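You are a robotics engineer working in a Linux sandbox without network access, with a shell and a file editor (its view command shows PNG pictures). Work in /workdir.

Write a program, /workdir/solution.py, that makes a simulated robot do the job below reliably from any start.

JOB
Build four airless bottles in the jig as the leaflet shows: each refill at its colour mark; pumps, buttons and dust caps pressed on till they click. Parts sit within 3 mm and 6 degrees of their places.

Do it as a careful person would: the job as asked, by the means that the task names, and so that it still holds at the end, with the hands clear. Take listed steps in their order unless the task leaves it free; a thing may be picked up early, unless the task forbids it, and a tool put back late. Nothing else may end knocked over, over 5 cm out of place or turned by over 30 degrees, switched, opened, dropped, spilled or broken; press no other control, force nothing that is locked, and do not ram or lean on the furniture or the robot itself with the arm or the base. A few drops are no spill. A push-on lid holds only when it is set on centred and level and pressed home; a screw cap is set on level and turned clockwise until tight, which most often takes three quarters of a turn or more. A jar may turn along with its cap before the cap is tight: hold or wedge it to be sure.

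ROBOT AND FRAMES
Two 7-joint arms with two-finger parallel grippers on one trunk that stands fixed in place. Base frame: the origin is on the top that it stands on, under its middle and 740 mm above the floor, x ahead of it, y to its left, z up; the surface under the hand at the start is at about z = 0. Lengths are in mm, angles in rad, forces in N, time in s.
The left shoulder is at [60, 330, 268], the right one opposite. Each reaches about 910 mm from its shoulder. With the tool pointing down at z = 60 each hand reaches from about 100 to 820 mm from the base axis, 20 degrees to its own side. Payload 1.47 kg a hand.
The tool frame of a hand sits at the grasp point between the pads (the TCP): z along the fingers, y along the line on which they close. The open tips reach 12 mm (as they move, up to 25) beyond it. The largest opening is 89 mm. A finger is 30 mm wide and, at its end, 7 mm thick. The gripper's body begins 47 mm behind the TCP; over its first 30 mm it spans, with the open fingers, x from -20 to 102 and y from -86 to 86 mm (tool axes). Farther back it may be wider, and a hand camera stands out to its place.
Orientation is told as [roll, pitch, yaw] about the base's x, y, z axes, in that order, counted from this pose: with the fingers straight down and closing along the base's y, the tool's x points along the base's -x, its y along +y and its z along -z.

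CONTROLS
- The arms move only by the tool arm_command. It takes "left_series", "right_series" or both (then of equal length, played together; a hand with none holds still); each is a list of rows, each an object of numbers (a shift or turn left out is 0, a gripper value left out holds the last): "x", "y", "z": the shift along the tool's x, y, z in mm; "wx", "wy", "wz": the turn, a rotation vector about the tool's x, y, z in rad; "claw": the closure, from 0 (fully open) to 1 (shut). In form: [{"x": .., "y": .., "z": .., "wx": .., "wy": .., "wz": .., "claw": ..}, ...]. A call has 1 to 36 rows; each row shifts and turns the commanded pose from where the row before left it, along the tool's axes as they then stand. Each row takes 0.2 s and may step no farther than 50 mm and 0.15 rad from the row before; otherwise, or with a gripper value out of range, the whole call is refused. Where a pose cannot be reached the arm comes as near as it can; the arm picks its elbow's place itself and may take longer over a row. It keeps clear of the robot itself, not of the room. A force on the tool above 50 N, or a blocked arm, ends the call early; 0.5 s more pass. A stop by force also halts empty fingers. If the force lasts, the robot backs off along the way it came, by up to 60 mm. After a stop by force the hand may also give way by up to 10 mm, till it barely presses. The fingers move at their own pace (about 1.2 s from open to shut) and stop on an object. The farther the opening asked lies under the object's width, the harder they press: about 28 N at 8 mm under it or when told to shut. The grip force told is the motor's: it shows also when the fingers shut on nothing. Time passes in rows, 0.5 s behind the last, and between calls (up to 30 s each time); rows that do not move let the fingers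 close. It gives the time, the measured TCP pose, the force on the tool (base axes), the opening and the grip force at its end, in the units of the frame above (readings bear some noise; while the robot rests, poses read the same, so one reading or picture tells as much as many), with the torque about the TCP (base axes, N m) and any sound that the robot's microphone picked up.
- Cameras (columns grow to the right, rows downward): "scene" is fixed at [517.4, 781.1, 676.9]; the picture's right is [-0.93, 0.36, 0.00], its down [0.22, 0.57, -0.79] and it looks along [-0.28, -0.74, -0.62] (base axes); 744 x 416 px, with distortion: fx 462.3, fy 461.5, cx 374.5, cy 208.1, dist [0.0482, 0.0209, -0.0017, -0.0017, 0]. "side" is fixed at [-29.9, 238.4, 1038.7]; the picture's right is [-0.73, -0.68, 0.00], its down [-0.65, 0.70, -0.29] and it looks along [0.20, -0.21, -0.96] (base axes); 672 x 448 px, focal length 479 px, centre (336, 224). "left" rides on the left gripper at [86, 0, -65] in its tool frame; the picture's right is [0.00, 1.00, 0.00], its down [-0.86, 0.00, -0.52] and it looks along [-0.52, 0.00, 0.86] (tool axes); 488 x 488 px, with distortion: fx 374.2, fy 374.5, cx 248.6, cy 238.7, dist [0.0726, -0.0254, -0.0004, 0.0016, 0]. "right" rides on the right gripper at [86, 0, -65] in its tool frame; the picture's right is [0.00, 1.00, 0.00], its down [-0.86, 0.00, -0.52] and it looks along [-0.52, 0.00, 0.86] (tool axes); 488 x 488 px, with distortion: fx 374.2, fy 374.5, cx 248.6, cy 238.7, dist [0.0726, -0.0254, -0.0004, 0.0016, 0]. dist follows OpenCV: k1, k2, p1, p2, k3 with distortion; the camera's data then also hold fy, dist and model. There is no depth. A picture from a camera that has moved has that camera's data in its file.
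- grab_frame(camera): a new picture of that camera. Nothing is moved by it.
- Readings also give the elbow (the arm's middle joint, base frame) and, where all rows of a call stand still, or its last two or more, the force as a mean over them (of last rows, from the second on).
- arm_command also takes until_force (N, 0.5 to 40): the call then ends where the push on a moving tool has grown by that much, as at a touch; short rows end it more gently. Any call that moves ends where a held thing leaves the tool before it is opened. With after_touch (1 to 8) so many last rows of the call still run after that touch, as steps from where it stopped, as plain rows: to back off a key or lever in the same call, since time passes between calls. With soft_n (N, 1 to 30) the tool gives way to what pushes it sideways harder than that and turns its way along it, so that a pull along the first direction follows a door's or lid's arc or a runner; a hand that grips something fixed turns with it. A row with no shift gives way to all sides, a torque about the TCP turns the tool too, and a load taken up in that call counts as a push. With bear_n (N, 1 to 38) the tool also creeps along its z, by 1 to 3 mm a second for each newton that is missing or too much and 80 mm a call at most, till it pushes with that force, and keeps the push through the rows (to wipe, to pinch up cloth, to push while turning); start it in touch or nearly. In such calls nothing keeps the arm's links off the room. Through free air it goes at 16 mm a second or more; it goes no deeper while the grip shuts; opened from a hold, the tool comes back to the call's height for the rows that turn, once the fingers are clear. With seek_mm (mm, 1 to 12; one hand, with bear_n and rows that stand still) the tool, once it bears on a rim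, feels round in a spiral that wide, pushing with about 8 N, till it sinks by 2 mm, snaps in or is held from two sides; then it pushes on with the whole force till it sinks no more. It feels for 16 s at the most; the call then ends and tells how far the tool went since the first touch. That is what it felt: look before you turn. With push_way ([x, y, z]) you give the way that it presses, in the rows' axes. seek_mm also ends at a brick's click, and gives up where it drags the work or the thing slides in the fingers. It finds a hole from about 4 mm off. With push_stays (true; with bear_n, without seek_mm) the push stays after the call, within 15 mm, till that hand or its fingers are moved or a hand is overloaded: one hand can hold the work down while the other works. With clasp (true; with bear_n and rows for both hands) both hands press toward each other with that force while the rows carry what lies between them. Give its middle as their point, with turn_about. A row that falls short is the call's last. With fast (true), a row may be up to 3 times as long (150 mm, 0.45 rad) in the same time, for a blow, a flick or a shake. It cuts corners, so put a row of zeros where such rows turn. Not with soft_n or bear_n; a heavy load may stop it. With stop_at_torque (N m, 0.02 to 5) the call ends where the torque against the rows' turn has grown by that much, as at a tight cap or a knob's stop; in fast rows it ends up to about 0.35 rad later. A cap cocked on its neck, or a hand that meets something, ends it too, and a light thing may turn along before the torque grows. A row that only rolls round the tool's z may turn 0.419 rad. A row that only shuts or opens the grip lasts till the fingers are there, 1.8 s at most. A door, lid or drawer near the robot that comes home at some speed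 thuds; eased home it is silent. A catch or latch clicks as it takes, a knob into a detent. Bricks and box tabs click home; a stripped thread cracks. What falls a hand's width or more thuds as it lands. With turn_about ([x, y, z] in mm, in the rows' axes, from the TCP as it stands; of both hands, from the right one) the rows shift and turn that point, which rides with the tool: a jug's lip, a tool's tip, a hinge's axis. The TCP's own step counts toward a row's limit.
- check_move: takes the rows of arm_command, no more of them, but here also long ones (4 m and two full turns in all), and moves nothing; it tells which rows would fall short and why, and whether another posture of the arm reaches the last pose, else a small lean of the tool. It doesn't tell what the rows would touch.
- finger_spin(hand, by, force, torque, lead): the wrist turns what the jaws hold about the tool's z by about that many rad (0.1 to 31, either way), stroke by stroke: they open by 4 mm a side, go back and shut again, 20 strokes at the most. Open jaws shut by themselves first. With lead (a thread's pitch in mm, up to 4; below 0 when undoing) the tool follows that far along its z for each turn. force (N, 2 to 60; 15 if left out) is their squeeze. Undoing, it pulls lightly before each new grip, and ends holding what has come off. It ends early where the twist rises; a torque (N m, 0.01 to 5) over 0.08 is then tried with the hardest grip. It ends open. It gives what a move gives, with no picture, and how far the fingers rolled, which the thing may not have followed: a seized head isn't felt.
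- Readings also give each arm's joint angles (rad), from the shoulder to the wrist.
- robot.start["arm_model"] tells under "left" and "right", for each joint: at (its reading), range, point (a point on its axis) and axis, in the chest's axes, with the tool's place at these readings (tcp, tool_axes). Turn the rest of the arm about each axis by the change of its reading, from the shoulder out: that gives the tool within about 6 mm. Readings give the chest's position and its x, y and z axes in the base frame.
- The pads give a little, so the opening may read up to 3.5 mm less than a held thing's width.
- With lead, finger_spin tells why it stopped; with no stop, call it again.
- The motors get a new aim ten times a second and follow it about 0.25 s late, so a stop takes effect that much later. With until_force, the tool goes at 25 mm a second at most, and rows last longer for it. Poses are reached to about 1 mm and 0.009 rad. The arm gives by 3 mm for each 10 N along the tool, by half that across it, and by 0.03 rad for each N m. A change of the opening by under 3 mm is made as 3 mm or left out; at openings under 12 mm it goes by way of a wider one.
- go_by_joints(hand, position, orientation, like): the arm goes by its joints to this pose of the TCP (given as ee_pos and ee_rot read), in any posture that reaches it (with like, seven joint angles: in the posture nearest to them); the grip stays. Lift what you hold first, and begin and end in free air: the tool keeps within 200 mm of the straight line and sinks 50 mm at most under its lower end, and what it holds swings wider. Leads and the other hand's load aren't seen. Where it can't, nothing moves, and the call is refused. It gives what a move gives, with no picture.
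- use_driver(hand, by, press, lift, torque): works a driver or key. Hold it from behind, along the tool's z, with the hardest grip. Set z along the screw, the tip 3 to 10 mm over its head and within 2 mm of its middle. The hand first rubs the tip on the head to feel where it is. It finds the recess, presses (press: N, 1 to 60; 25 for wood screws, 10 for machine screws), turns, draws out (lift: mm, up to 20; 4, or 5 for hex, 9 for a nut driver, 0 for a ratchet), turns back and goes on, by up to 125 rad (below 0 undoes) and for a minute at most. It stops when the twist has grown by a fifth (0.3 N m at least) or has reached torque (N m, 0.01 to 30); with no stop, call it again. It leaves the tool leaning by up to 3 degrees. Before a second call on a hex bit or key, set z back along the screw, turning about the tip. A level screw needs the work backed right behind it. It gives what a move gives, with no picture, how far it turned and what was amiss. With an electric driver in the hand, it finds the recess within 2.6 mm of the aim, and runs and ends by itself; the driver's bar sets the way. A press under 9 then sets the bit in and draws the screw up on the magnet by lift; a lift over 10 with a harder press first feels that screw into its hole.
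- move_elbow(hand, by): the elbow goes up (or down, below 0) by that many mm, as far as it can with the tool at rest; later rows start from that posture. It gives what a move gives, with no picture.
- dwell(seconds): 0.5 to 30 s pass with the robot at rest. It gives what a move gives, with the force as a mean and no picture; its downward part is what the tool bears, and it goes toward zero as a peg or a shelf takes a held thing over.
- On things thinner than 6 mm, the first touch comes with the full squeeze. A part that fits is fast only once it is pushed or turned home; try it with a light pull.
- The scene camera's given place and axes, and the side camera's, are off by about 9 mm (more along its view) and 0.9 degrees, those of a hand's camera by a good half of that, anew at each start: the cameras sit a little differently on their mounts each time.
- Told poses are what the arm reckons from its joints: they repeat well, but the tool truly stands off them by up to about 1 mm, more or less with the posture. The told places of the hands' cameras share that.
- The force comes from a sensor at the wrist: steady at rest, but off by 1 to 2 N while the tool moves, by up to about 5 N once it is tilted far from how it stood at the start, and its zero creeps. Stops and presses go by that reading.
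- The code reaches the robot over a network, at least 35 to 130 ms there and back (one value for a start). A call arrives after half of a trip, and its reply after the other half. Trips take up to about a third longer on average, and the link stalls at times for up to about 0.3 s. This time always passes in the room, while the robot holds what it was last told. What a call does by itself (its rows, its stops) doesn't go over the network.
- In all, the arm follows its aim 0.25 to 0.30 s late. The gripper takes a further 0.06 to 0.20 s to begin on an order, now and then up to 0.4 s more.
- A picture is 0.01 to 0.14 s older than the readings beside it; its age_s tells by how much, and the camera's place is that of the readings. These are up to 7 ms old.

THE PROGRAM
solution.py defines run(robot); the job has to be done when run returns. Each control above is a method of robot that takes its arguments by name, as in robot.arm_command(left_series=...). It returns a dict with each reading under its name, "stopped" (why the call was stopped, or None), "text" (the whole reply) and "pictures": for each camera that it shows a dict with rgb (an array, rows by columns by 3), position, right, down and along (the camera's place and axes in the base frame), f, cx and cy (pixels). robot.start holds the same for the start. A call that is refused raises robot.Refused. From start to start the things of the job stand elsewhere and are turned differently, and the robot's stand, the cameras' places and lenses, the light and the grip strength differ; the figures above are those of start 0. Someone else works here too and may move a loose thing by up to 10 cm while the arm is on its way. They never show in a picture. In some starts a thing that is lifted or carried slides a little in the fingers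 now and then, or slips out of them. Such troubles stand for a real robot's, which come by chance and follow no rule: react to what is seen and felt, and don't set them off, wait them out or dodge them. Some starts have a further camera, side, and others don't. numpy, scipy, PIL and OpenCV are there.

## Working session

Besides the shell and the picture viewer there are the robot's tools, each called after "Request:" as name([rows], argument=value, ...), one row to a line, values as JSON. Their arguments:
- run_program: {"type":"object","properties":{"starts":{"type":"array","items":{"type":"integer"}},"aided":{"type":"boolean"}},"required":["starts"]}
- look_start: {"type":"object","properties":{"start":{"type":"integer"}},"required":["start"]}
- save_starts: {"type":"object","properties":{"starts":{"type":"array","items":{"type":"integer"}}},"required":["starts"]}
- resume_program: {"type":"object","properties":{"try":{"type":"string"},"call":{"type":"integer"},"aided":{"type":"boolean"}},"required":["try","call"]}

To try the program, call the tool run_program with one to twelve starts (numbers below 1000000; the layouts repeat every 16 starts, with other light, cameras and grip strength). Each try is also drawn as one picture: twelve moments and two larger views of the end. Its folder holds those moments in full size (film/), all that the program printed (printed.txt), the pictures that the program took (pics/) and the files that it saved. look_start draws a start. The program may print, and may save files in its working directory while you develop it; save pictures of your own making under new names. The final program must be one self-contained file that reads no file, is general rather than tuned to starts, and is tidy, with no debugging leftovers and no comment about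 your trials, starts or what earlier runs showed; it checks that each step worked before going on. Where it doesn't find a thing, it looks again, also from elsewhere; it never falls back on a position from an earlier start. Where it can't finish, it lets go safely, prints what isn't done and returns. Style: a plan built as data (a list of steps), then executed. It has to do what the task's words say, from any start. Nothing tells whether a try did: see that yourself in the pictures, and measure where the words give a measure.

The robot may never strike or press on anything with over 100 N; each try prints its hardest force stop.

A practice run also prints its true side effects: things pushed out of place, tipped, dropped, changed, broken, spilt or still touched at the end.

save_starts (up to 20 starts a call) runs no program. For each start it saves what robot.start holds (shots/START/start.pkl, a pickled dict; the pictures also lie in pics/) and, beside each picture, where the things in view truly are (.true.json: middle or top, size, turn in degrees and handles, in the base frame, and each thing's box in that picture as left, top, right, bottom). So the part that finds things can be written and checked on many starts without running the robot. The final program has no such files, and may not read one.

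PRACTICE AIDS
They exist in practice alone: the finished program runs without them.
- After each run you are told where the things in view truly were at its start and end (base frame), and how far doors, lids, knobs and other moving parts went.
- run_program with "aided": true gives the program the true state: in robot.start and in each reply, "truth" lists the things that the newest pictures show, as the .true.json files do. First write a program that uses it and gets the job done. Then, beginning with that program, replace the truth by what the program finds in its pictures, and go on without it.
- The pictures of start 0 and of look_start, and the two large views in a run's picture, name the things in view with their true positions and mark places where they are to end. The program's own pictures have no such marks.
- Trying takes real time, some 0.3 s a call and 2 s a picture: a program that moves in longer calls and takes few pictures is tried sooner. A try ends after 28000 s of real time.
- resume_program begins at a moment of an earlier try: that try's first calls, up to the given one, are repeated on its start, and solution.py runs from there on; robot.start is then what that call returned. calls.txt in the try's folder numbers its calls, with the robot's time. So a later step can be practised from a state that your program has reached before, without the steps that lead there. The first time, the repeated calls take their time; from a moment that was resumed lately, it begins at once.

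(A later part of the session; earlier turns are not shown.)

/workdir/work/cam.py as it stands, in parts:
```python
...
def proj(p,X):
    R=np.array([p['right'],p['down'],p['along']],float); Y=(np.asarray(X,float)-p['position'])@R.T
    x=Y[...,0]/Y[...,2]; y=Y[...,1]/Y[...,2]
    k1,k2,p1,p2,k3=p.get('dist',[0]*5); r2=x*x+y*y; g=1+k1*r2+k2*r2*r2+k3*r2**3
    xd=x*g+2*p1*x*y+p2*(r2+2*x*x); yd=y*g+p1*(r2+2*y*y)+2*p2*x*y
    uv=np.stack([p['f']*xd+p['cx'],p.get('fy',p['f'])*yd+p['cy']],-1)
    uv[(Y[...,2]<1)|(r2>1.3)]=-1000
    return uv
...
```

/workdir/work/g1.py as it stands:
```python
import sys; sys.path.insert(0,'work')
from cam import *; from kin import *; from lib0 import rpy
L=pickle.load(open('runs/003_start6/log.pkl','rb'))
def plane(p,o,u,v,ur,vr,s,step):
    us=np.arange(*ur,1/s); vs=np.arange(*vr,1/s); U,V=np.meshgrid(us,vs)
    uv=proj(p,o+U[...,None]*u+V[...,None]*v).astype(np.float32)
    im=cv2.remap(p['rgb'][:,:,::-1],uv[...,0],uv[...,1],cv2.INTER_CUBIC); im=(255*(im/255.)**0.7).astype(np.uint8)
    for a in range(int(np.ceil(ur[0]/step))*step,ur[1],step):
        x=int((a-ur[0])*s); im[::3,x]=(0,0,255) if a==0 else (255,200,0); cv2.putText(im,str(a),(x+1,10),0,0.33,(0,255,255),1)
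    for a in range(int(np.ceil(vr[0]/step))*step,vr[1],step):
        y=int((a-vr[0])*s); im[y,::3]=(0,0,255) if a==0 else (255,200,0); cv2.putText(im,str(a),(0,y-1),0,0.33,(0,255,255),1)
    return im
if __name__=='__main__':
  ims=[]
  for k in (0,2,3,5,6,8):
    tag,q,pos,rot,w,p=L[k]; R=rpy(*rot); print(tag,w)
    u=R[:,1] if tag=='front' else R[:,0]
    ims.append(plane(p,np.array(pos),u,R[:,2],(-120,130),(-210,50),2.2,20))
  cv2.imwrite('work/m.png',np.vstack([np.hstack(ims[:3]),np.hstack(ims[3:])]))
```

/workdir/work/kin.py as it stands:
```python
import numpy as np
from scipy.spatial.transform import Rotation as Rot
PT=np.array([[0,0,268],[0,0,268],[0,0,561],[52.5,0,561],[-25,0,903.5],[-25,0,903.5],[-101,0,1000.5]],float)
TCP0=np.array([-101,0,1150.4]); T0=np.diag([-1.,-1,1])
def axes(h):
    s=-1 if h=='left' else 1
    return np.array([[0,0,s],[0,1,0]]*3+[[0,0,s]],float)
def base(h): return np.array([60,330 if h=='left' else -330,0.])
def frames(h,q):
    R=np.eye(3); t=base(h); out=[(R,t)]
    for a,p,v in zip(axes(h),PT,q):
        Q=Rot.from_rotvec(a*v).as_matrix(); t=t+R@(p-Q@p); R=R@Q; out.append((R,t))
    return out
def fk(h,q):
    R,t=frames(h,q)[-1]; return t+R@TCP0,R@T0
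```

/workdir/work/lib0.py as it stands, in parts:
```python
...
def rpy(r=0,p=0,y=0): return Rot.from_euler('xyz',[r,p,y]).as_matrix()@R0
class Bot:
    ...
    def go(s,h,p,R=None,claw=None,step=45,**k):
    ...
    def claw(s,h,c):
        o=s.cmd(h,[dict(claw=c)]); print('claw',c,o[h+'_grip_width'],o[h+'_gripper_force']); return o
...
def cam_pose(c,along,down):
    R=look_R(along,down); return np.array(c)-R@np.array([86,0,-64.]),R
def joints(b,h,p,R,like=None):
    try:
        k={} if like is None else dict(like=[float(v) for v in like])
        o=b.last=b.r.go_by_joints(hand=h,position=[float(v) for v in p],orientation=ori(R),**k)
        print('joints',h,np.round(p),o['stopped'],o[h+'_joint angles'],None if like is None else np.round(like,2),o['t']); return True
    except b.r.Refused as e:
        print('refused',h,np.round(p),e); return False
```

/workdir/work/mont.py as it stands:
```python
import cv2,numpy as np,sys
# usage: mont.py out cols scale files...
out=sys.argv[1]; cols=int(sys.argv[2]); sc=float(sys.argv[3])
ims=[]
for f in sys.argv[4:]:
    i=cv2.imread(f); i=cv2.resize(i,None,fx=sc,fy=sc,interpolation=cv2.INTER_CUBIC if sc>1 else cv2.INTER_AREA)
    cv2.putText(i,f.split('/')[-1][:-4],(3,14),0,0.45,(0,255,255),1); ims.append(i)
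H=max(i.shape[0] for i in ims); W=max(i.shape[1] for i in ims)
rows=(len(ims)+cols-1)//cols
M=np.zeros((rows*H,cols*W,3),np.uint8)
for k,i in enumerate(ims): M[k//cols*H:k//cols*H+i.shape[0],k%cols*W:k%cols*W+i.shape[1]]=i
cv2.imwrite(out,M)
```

View /workdir/work/m.png

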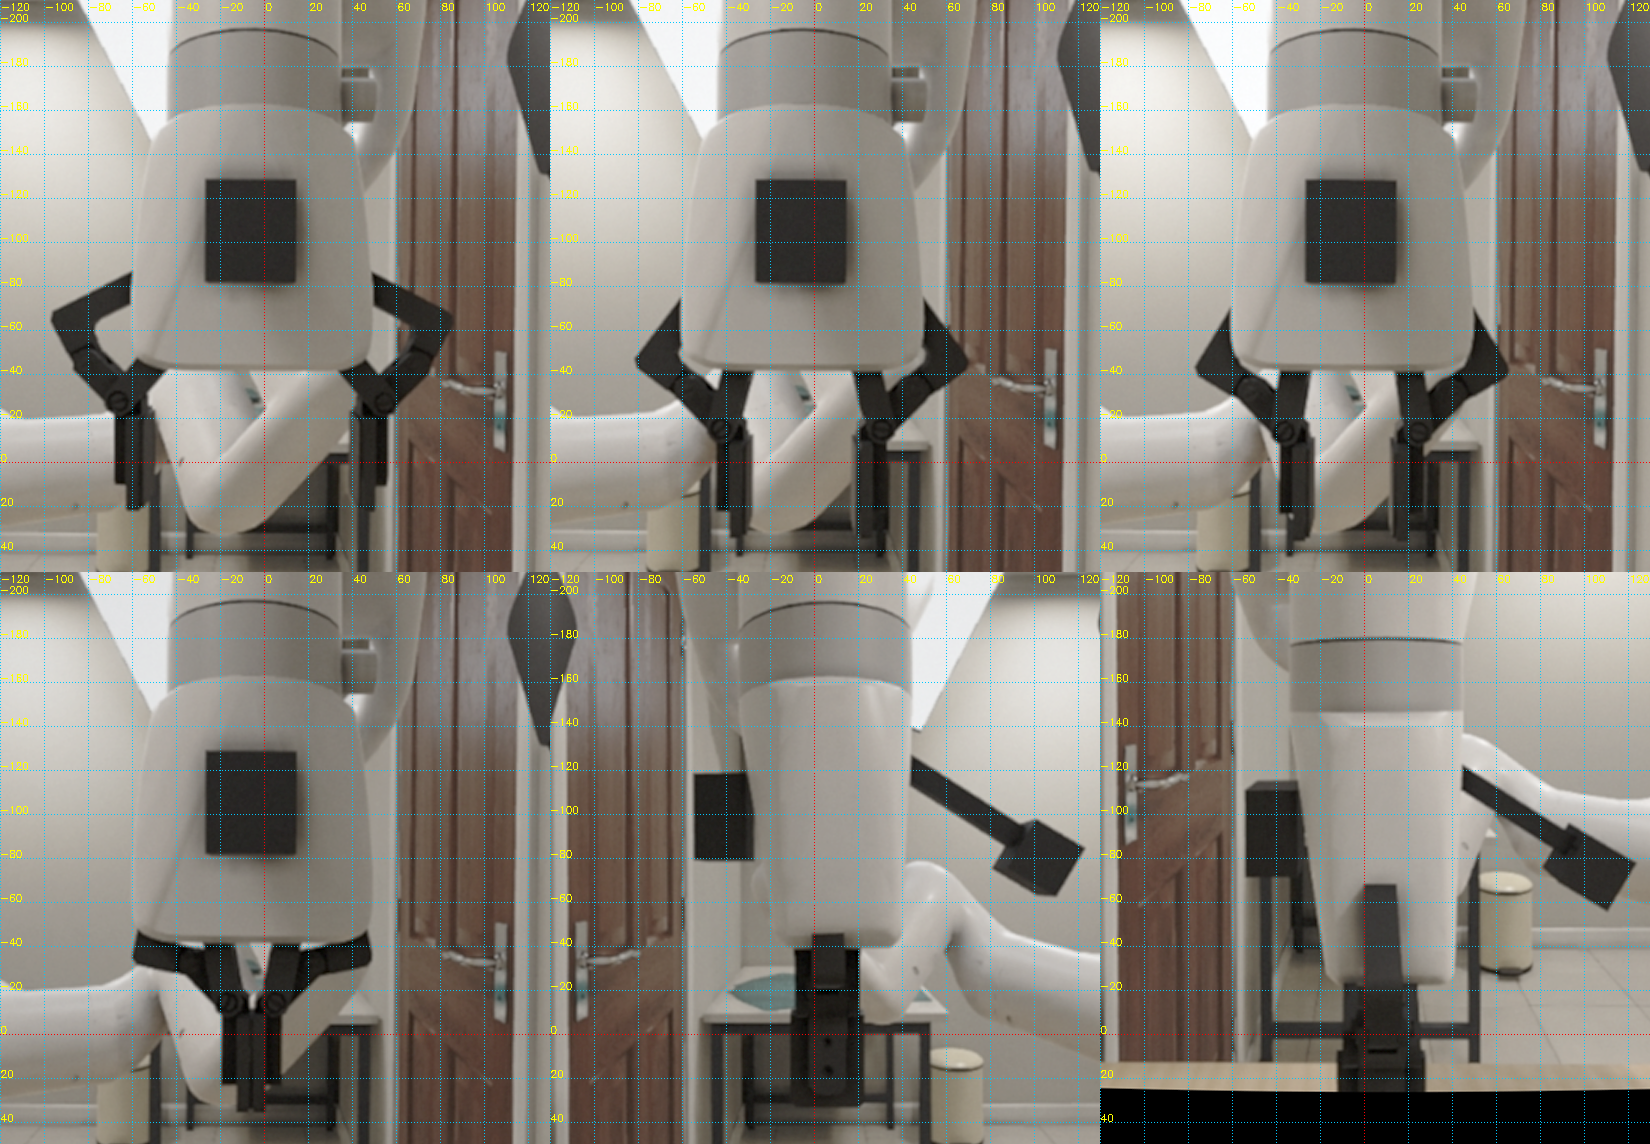

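```bash
cd /workdir; cat > work/g2.py <<'E'
import sys; sys.path.insert(0,'work')
from g1 import *
rows=[]
for link,zr,ks in ((2,(170,520),(12,13,14)),(3,(380,680),(12,13,14)),(4,(470,800),(17,16,15)),(5,(680,1050),(17,16,15))):
  ims=[]
  for k in ks:
    tag,q,pos,rot,w,p=L[k]; R,t=frames('left',q)[link]
    v=R.T@(p['position']-(t+R@np.array([0,0,sum(zr)/2]))); print(link,k,v.round())
    if k==ks[1]: continue
    u=R[:,0] if abs(v[1])>abs(v[0]) else R[:,1]
    im=plane(p,t,u,R[:,2],(-160,160),zr,1.2,40); cv2.putText(im,f"L{link} {'x' if abs(v[1])>abs(v[0]) else 'y'} {v.round()}",(30,30),0,0.5,(0,0,255),1)
    ims.append(cv2.copyMakeBorder(im,0,445-im.shape[0],0,0,0))
  rows.append(np.vstack(ims))
cv2.imwrite('work/m.png',np.hstack(rows))
E
python3 work/g2.py
```

```text
2 12 [ 164. -668.  255.]
2 13 [ 411. -549.  259.]
2 14 [ 594. -355.  247.]
3 12 [  -7. -688.   70.]
3 13 [ 484. -486.   74.]
3 14 [691. -18.  62.]
4 17 [ -33. -689.   93.]
4 16 [ 406. -489.  237.]
4 15 [603. -27. 301.]
5 17 [ -64. -688. -137.]
5 16 [ 409. -487.    7.]
5 15 [603.   5.  71.]
```

View /workdir/work/m.png

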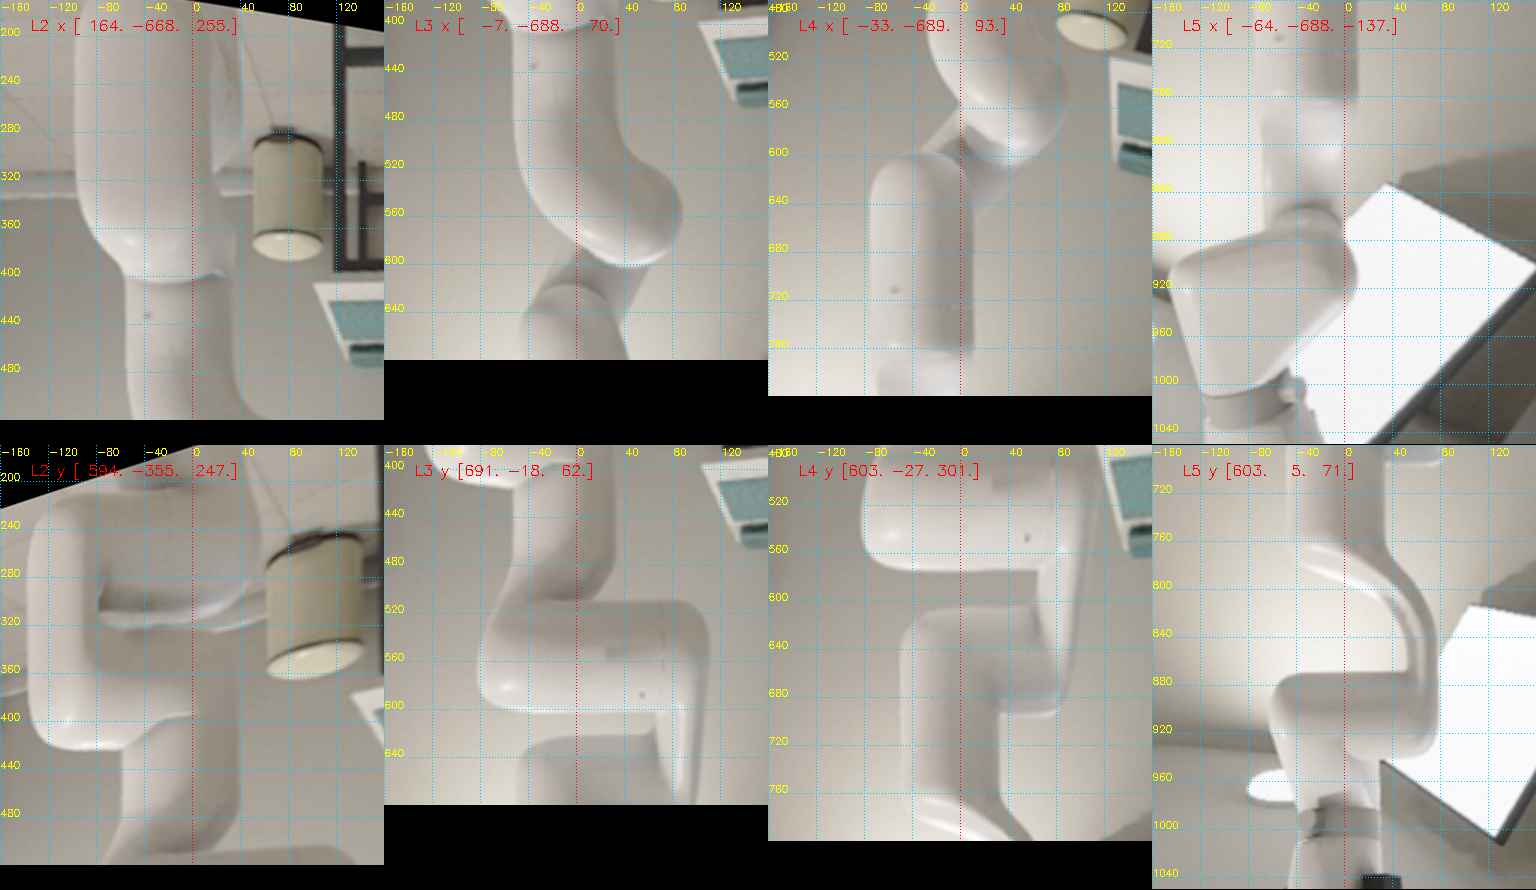

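```bash
cd /workdir
cat work/lib0.py work/kin.py > solution.py; cat >> solution.py <<'E'
def run(robot):
    b=Bot(robot); log=[]
    def pic(tag,c):
        o=b.pic(c); log.append((tag,c,{k:v for k,v in b.last.items() if k not in('pictures','text')},o['pictures'][c]))
    J=np.array([272,-120,45.])
    b.go('right',[400,-400,300],rpy())
    for h,sg in (('left',1),('right',-1)):
        for yaw,tilt,d in ((0,0,230),(0,0.4,250),(0.8,0.1,260),(1.57,0.1,290),(2.4,0.3,260),(3.14,0,230),(3.14,0.4,250),(1.57,0.4,300),(0,0,260)):
            R=Rot.from_rotvec([0,0,sg*yaw]).as_matrix()@rpy(0,tilt,0)
            a=R@np.array([-.517,0,.856]); c=J-a*d
            b.go(h,c-R@np.array([86,0,-64.]),R); pic('jig',h)
        b.go(h,[400,250 if sg>0 else -400,300],rpy())
    def show(h,p,z,w,tag):
        o='left' if h=='right' else 'right'; sg=1 if h=='left' else -1
        b.go(h,[p[0],p[1],200],rpy(),claw=1-(w+20)/89); b.go(h,[p[0],p[1],z+50]); pic(tag+'_pre',h); b.go(h,[p[0],p[1],z]); pic(tag+'_at',h); b.claw(h,1); pic(tag+'_grip',h)
        b.go(h,[p[0],p[1],300]); b.go(h,[370,-100+sg*70,330]); pic(tag+'_held',h)
        for up in (0,):
            pp,R=cam_pose([370,-100-sg*80,330-40],[0,sg,0],[0,0,1])
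            joints(b,o,pp+[0,-sg*100,0],R); b.go(o,pp,R); pic(tag+'_side',o)
            b.go(h,[370,-100+sg*70,330],rpy(0,0,sg*1.57)); pic(tag+'_side2',o)
            b.go(h,[370,-100+sg*70,400],rpy(0,0,sg*1.57)); pic(tag+'_below',o)
            b.go(o,pp+[0,-sg*100,0],R)
        joints(b,o,[400,250 if sg<0 else -400,300],rpy(),[0.6,-0.4,0,2.1,0,1.4,-2.5] if sg<0 else [-0.3,-0.4,0,2.1,0,1.4,2.9])
        b.go(h,[p[0],p[1],300],rpy()); b.go(h,[p[0],p[1],z+0.5]); b.claw(h,1-(w+20)/89); b.go(h,[p[0],p[1],300])
    show('left',(360,58),95,32,'shell'); show('left',(312,182),100,18,'refill')
    show('left',(377,-109),58,32,'pump'); show('left',(202,-162),42,23,'button')
    b.go('left',[400,250,300],rpy())
    show('right',(421,-495),55,32,'cap')
    import pickle; pickle.dump(log,open('log.pkl','wb'))
E
```

```text
(no output)
```

Request:
run_program(starts=[6])

```text
start 6: the program ran to its end; ended at 181 s after 155 calls; force stops 0; side effects: none; picture: runs/004_start6/film.png
truly, at the start (base frame, mm): outer shell middle [221.0, 242.0, 47.0], turned -43.0 degrees; serum refill middle [463.0, 234.0, 50.0], turned 64.0 degrees; outer shell middle [396.0, -43.0, 47.0], turned 171.0 degrees; serum refill middle [237.0, 193.0, 50.0], turned 93.0 degrees; outer shell middle [442.0, 35.0, 47.0], turned 26.0 degrees; serum refill middle [571.0, 165.0, 13.0], turned -92.0 degrees; outer shell middle [360.0, 58.0, 47.0], turned -156.0 degrees; serum refill middle [312.0, 182.0, 50.0], turned -68.0 degrees; airless pump middle [203.0, -273.0, 28.0], turned 140.0 degrees; push button middle [202.0, -162.0, 19.0], turned -39.0 degrees; dust cap middle [170.0, -425.0, 17.0], turned -77.0 degrees; airless pump middle [377.0, -109.0, 28.0], turned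 -106.0 degrees; push button middle [299.0, -401.0, 19.0], turned -76.0 degrees; dust cap middle [421.0, -495.0, 27.0], turned 148.0 degrees; airless pump middle [457.0, -78.0, 28.0], turned -131.0 degrees; push button middle [481.0, -489.0, 19.0], turned -22.0 degrees
truly, at the end (base frame, mm): outer shell middle [221.0, 242.0, 47.0], turned -43.0 degrees; serum refill middle [463.0, 234.0, 50.0], turned 64.0 degrees; outer shell middle [396.0, -43.0, 47.0], turned 171.0 degrees; serum refill middle [237.0, 193.0, 50.0], turned 93.0 degrees; outer shell middle [442.0, 35.0, 47.0], turned 26.0 degrees; serum refill middle [571.0, 165.0, 13.0], turned -92.0 degrees; outer shell middle [360.0, 58.0, 47.0], turned -156.0 degrees; serum refill middle [312.0, 183.0, 50.0], turned -68.0 degrees; airless pump middle [203.0, -273.0, 28.0], turned 140.0 degrees; push button middle [202.0, -162.0, 19.0], turned -40.0 degrees; dust cap middle [170.0, -425.0, 17.0], turned -77.0 degrees; airless pump middle [382.0, -147.0, 27.0], turned -174.0 degrees; push button middle [299.0, -401.0, 19.0], turned -76.0 degrees; dust cap middle [422.0, -495.0, 27.0], turned 148.0 degrees; airless pump middle [457.0, -78.0, 28.0], turned -131.0 degrees; push button middle [481.0, -489.0, 19.0], turned -22.0 degrees
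285, 0.412, 0.007, 2.082, -0.01, 0.642, -1.838] t 143.9
claw 0.5168539325842696 43.2 0.0
go left [ 202 -162  300] err [ 0.3 -0.4  0.3] [-0.001 -0.    -0.   ] None [-0.3, 0.1, -0.2] 43.2 [1.225, 0.11, 0.07, 1.705, -0.01, 1.323, -1.84] t 146.9
go left [400 250 300] err [ 2.4 -1.6  0.3] [ 0.009  0.002 -0.004] None [0.0, -0.2, -0.5] 43.2 [0.913, -0.515, -0.538, 2.239, -0.267, 1.367, -2.653] t 150.5
go right [ 421 -495  200] err [-0.1 -0.2 -0.3] [0.003 0.002 0.002] None [-0.3, -1.0, 0.1] 52.1 [-0.36, -0.208, -0.068, 2.346, -0.014, 1.007, 2.721] t 151.9
go right [ 421 -495  105] err [ 0.5  0.2 -0.1] [-0.001 -0.     0.   ] None [-0.2, -0.5, 0.3] 52.1 [-0.36, -0.038, -0.068, 2.477, -0.003, 0.705, 2.714] t 153.2
go right [ 421 -495   55] err [-0.2  0.4 -0.2] [0.    0.    0.001] None [-0.6, -0.6, -0.2] 52.1 [-0.358, 0.089, -0.07, 2.512, 0.014, 0.545, 2.7] t 154.4
claw 1 32.7 27.6
go right [ 421 -495  300] err [-0.3  0.2  0.2] [ 0.002  0.002 -0.   ] None [-0.2, -0.6, -0.2] 32.7 [-0.358, -0.278, -0.063, 2.119, -0.017, 1.302, 2.731] t 157.7
go right [ 370 -170  330] err [ 1.3 -0.5 -0.5] [-0.002 -0.002 -0.002] None [-0.2, -0.7, 0.0] 32.7 [-0.756, -0.791, 0.827, 2.133, 0.55, 1.602, 3.061] t 160.7
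joints left [370. -19. 331.] None [0.541, -0.393, 0.012, 2.438, 1.237, 0.881, 1.379] None 166.9
go left [ 370.  -119.2  330.5] err [-0.2 -0.2 -0. ] [-0.003 -0.005 -0.002] None [-0.6, -0.2, 0.3] 43.2 [0.628, -0.176, 0.162, 2.25, 1.347, 0.688, 1.407] t 168.1
go right [ 370 -170  330] err [ 0.   0.2 -0.8] [-0.005  0.     0.774] None [-0.4, -0.6, -0.1] 32.7 [-1.927, -1.772, 0.436, 1.976, 1.185, 2.676, 3.063] t 170.9
go right [ 370 -170  400] err [  0.    0.1 -70.7] [-0.005  0.     0.774] None [-0.4, -0.6, -0.2] 32.7 [-1.927, -1.772, 0.436, 1.976, 1.185, 2.676, 3.063] t 171.8
go left [370.  -19.2 330.5] err [ -0.4 -99.1  -0.1] [-0.005 -0.005 -0.   ] None [-0.6, 0.0, -0.2] 43.6 [0.628, -0.18, 0.161, 2.253, 1.349, 0.688, 1.403] t 172.7
refused left [400 250 300] it found no way there; nothing moved
go right [ 421 -495  300] err [ 0.5  0.6 -1.8] [0.004 0.002 0.002] None [-0.8, -0.7, 0.1] 32.7 [-2.18, -1.19, 0.998, 2.025, 0.953, 1.868, 1.869] t 174.9
go right [ 421.  -495.    55.5] err [ 0.  -0.3  0.7] [-0.002 -0.     0.   ] None [-0.2, -0.8, 0.0] 32.7 [-2.087, -1.178, 1.574, 2.393, 1.299, 1.286, 1.841] t 176.9
claw 0.4157303370786517 51.5 0.1
go right [ 421 -495  300] err [ 0.7  0.1 -1.2] [0. 0. 0.] None [-0.2, -0.8, -0.1] 51.5 [-2.054, -1.012, 1.04, 2.044, 0.831, 1.716, 1.974] t 180.7
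```

```bash
cd /workdir; grep -n -E "refused|stopped|claw" runs/004_start6/printed.txt | cut -c1-250; cat > work/g3.py <<'E'
import sys; sys.path.insert(0,'work')
from g1 import *
L=pickle.load(open('runs/004_start6/log.pkl','rb'))
ims=[]
for n in ('shell','refill','pump','button','cap'):
  col=[]
  for t in ('_side','_side2'):
    tag,c,r,p=[l for l in L if l[0]==n+t][0]; h='left' if c=='right' else 'right'
    R=rpy(*r[h+'_ee_rot']); pos=np.array(r[h+'_ee_pos']); v=pos-p['position']; v[2]=0; v/=np.linalg.norm(v)
    col.append(plane(p,pos,np.cross([0,0,-1],v),np.array([0,0,-1.]),(-35,35),(-10,100),4.5,10))
  ims.append(np.vstack(col))
cv2.imwrite('work/m.png',np.hstack(ims))
E
python3 work/g3.py
```

```text
25:claw 1 32.3 27.4
36:claw 0.4157303370786517 51.5 0.1
41:claw 1 25.7 27.7
52:claw 0.5730337078651686 37.6 0.2
57:claw 1 18.8 28.2
58:go left [ 377 -109  300] err [ -0.1  -0.5 -34. ] [ 0.005  0.005 -0.002] stopped in row 6 (left hand): the held thing left the tool; the commanded pose is now the measured one [-0.2, -0.3, 0.0] 0.0 [1.501, 0.269, -0.637, 1.651, 0.168, 1.278, -2.311
68:claw 0.4157303370786517 52.1 0.1
73:claw 1 22.8 28.0
84:claw 0.5168539325842696 43.2 0.0
90:claw 1 32.7 27.6
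98:refused left [400 250 300] it found no way there; nothing moved
101:claw 0.4157303370786517 51.5 0.1
```

View /workdir/work/m.png

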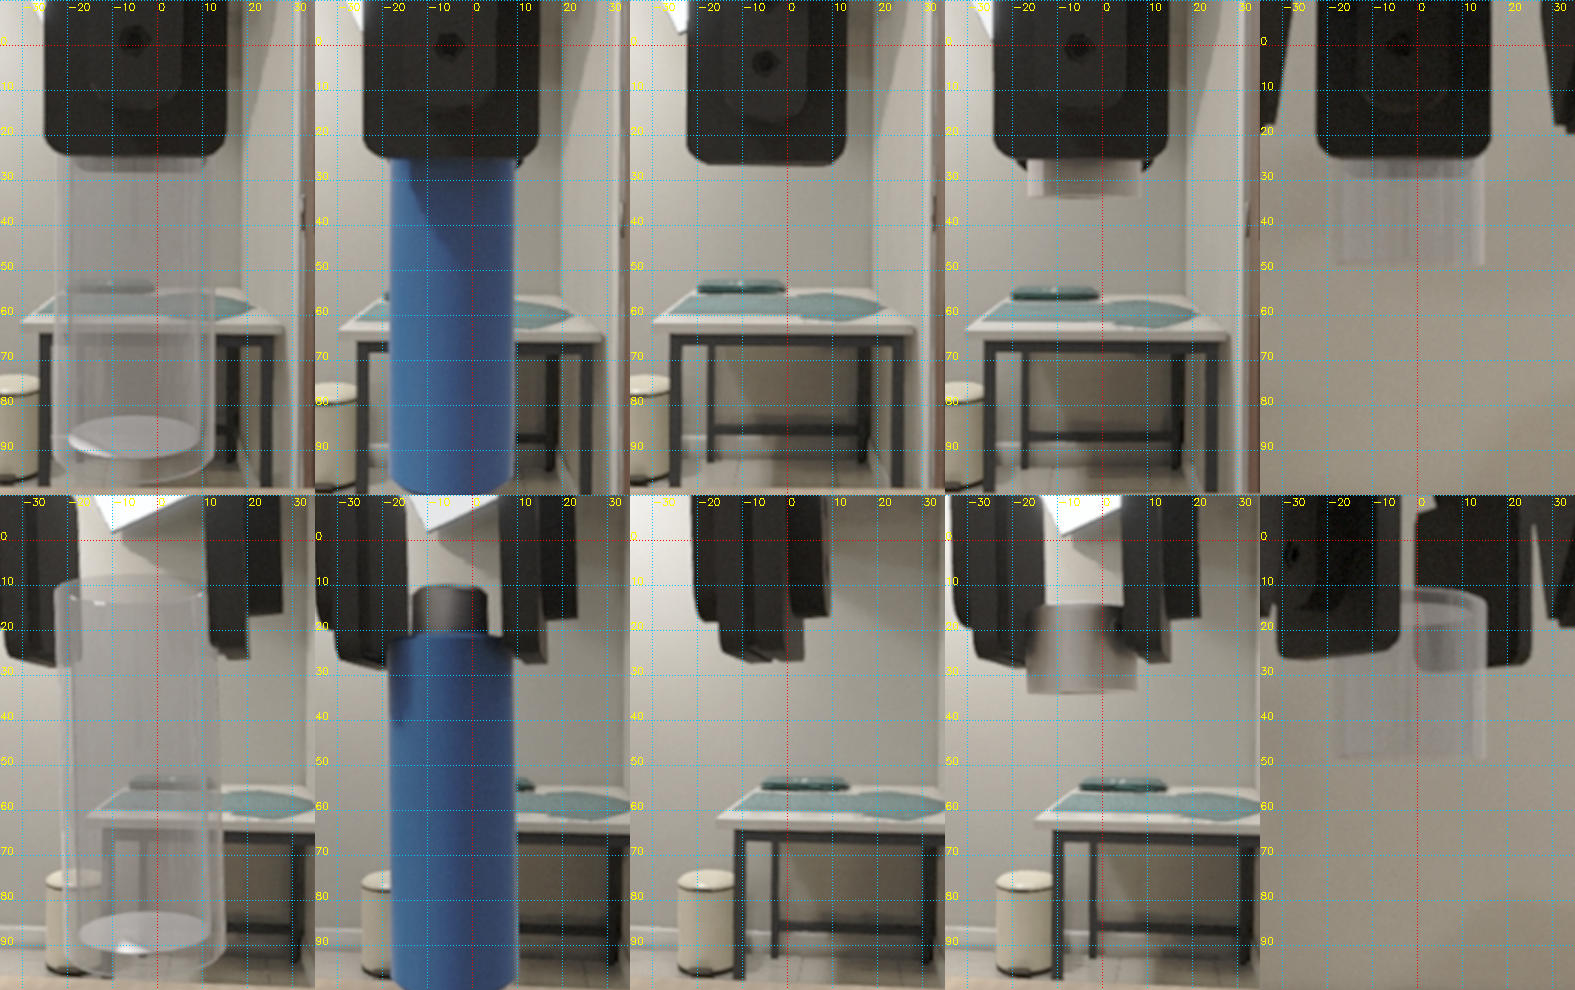

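```bash
cd /workdir; cat > work/g4.py <<'E'
import sys; sys.path.insert(0,'work')
from g1 import *
L=pickle.load(open('runs/004_start6/log.pkl','rb'))
ims=[]
for n in ('shell','refill','pump','button','cap'):
  col=[]
  for t in ('_pre','_at','_grip'):
    tag,c,r,p=[l for l in L if l[0]==n+t][0]
    col.append(p['rgb'][90:420,84:414,::-1])
  ims.append(np.vstack(col))
cv2.imwrite('work/m.png',np.hstack(ims))
J=[cv2.resize(l[3]['rgb'][:,:,::-1],None,fx=.55,fy=.55,interpolation=cv2.INTER_AREA) for l in L if l[0]=='jig']
cv2.imwrite('work/m2.png',np.vstack([np.hstack(J[i:i+6]) for i in (0,6,12)]))
E
python3 work/g4.py
```

```text
(no output)
```

View /workdir/work/m.png

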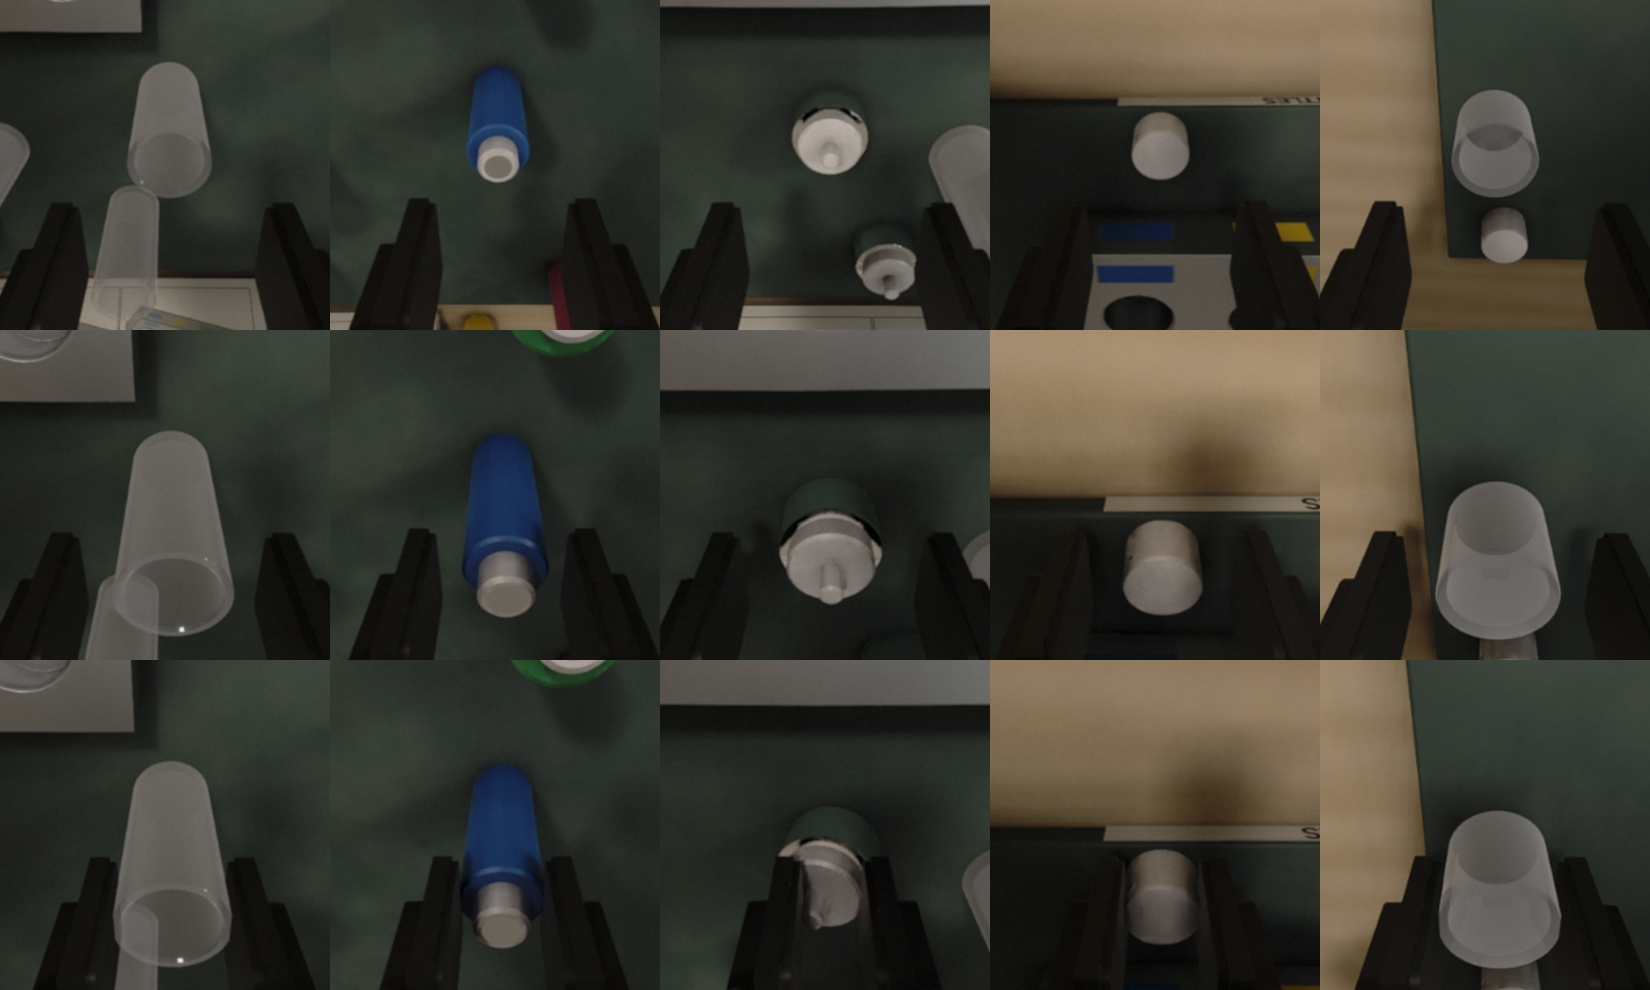

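View /workdir/work/m2.png

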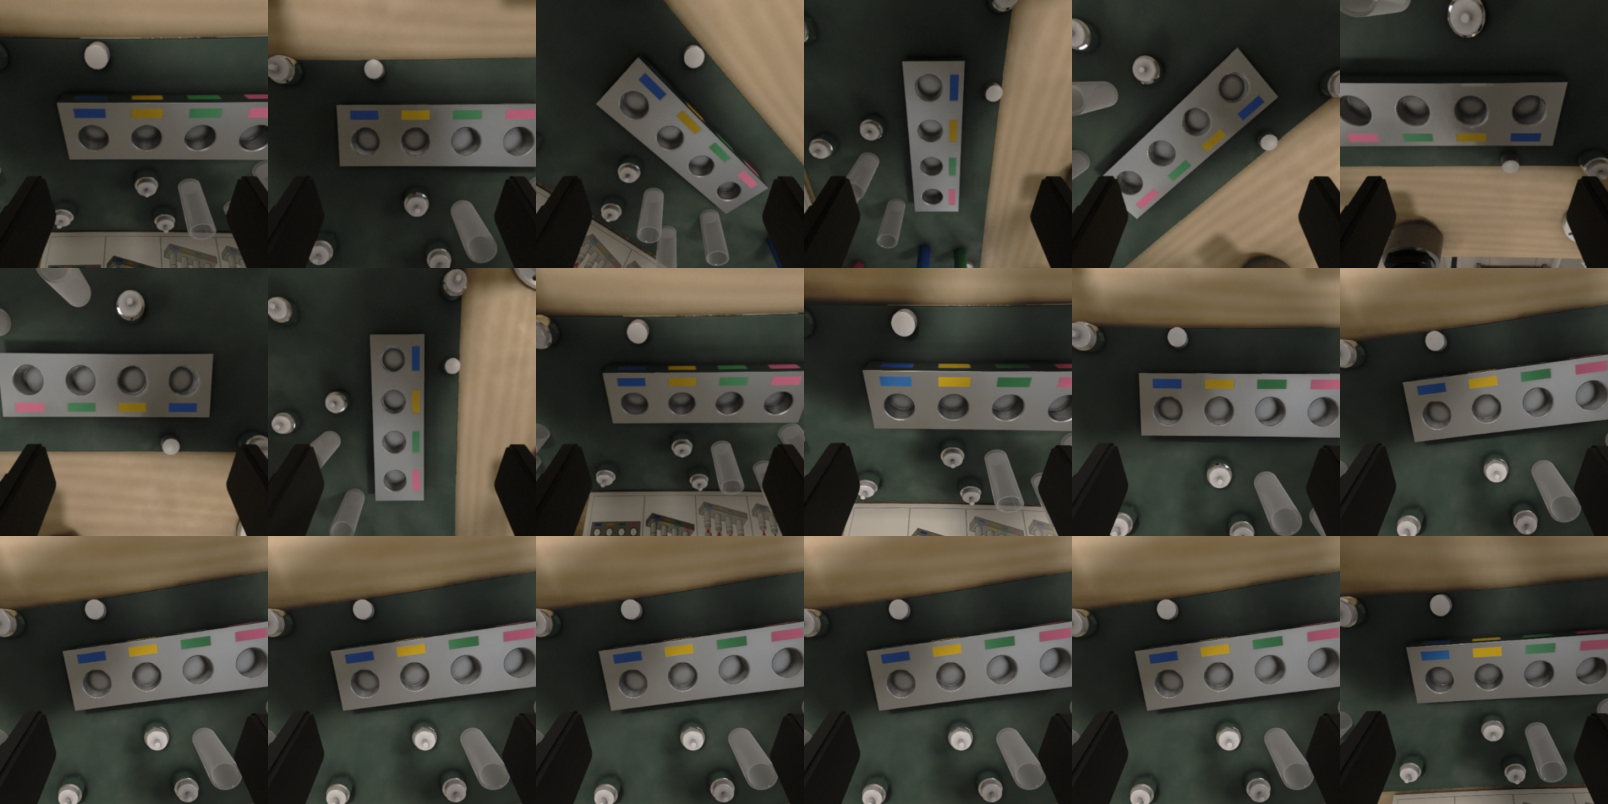

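```bash
cd /workdir; cat > work/j1.py <<'E'
import sys; sys.path.insert(0,'work')
from g1 import *
from scipy.optimize import least_squares
from scipy.ndimage import map_coordinates
L=pickle.load(open('runs/004_start6/log.pkl','rb'))
V=[l for l in L if l[0]=='jig' and l[1]=='left']
def marks(p):
    hsv=cv2.cvtColor(p['rgb'],cv2.COLOR_RGB2HSV).astype(int); H,S,Vv=hsv[...,0]*2,hsv[...,1],hsv[...,2]
    out={}
    for n,m in dict(pink=((H>320)|(H<5))&(S>70),green=(H>110)&(H<160)&(S>85)&(Vv>60),yellow=(H>38)&(H<56)&(S>170),blue=(H>200)&(H<240)&(S>120)).items():
        k,lab,st,c=cv2.connectedComponentsWithStats(m.astype(np.uint8))
        if k>1:
            i=1+np.argmax(st[1:,4]); x,y,w,h,a=st[i]
            if a>250 and x>0 and y>0 and x+w<488 and y+h<488: out[n]=c[i]
    return out
def camc(p,e):
    R=np.array([p['right'],p['down'],p['along']]).T; q=dict(p); q['position']=p['position']+R@e[:3]; R=R@Rot.from_rotvec(e[3:]/100).as_matrix()
    q['right'],q['down'],q['along']=R.T; return q
M=[marks(v[3]) for v in V]; N=['blue','yellow','green','pink']
def res(x):
    r=[]
    for v,m in zip(V,M):
        for n,c in m.items(): r+=list(proj(camc(v[3],x[:6]),np.array([[x[6]+x[10]*(N.index(n)-1.5),x[7]+x[9]*(N.index(n)-1.5),x[8]]]))[0]-c)
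    return np.array(r)
s=least_squares(res,[0]*6+[250,-110,36,62,0],loss='soft_l1'); print(s.x.round(2),np.median(abs(s.fun)))
ims=[]
for k in (1,6):
    ims.append(plane(camc(V[k][3],s.x[:6]),s.x[6:9],np.array([0,1.,0]),np.array([1.,0,0]),(-145,145),(-25,75),5,10))
k=[l for l in L if l[0]=='button_pre'][0]
ims.append(plane(camc(k[3],s.x[:6]),s.x[6:9]+[-13,0,0],np.array([0,1.,0]),np.array([0,0,-1.]),(-145,145),(-15,45),5,10))
cv2.imwrite('work/m.png',np.vstack(ims))
E
python3 work/j1.py
```

```text
[-1.6300e+00 -1.4600e+00  4.0700e+00 -1.9700e+00 -5.2000e-01  2.9000e-01
  2.5704e+02 -8.0760e+01  3.6240e+01  6.2780e+01  9.0000e-02] 0.22608669366258027
```

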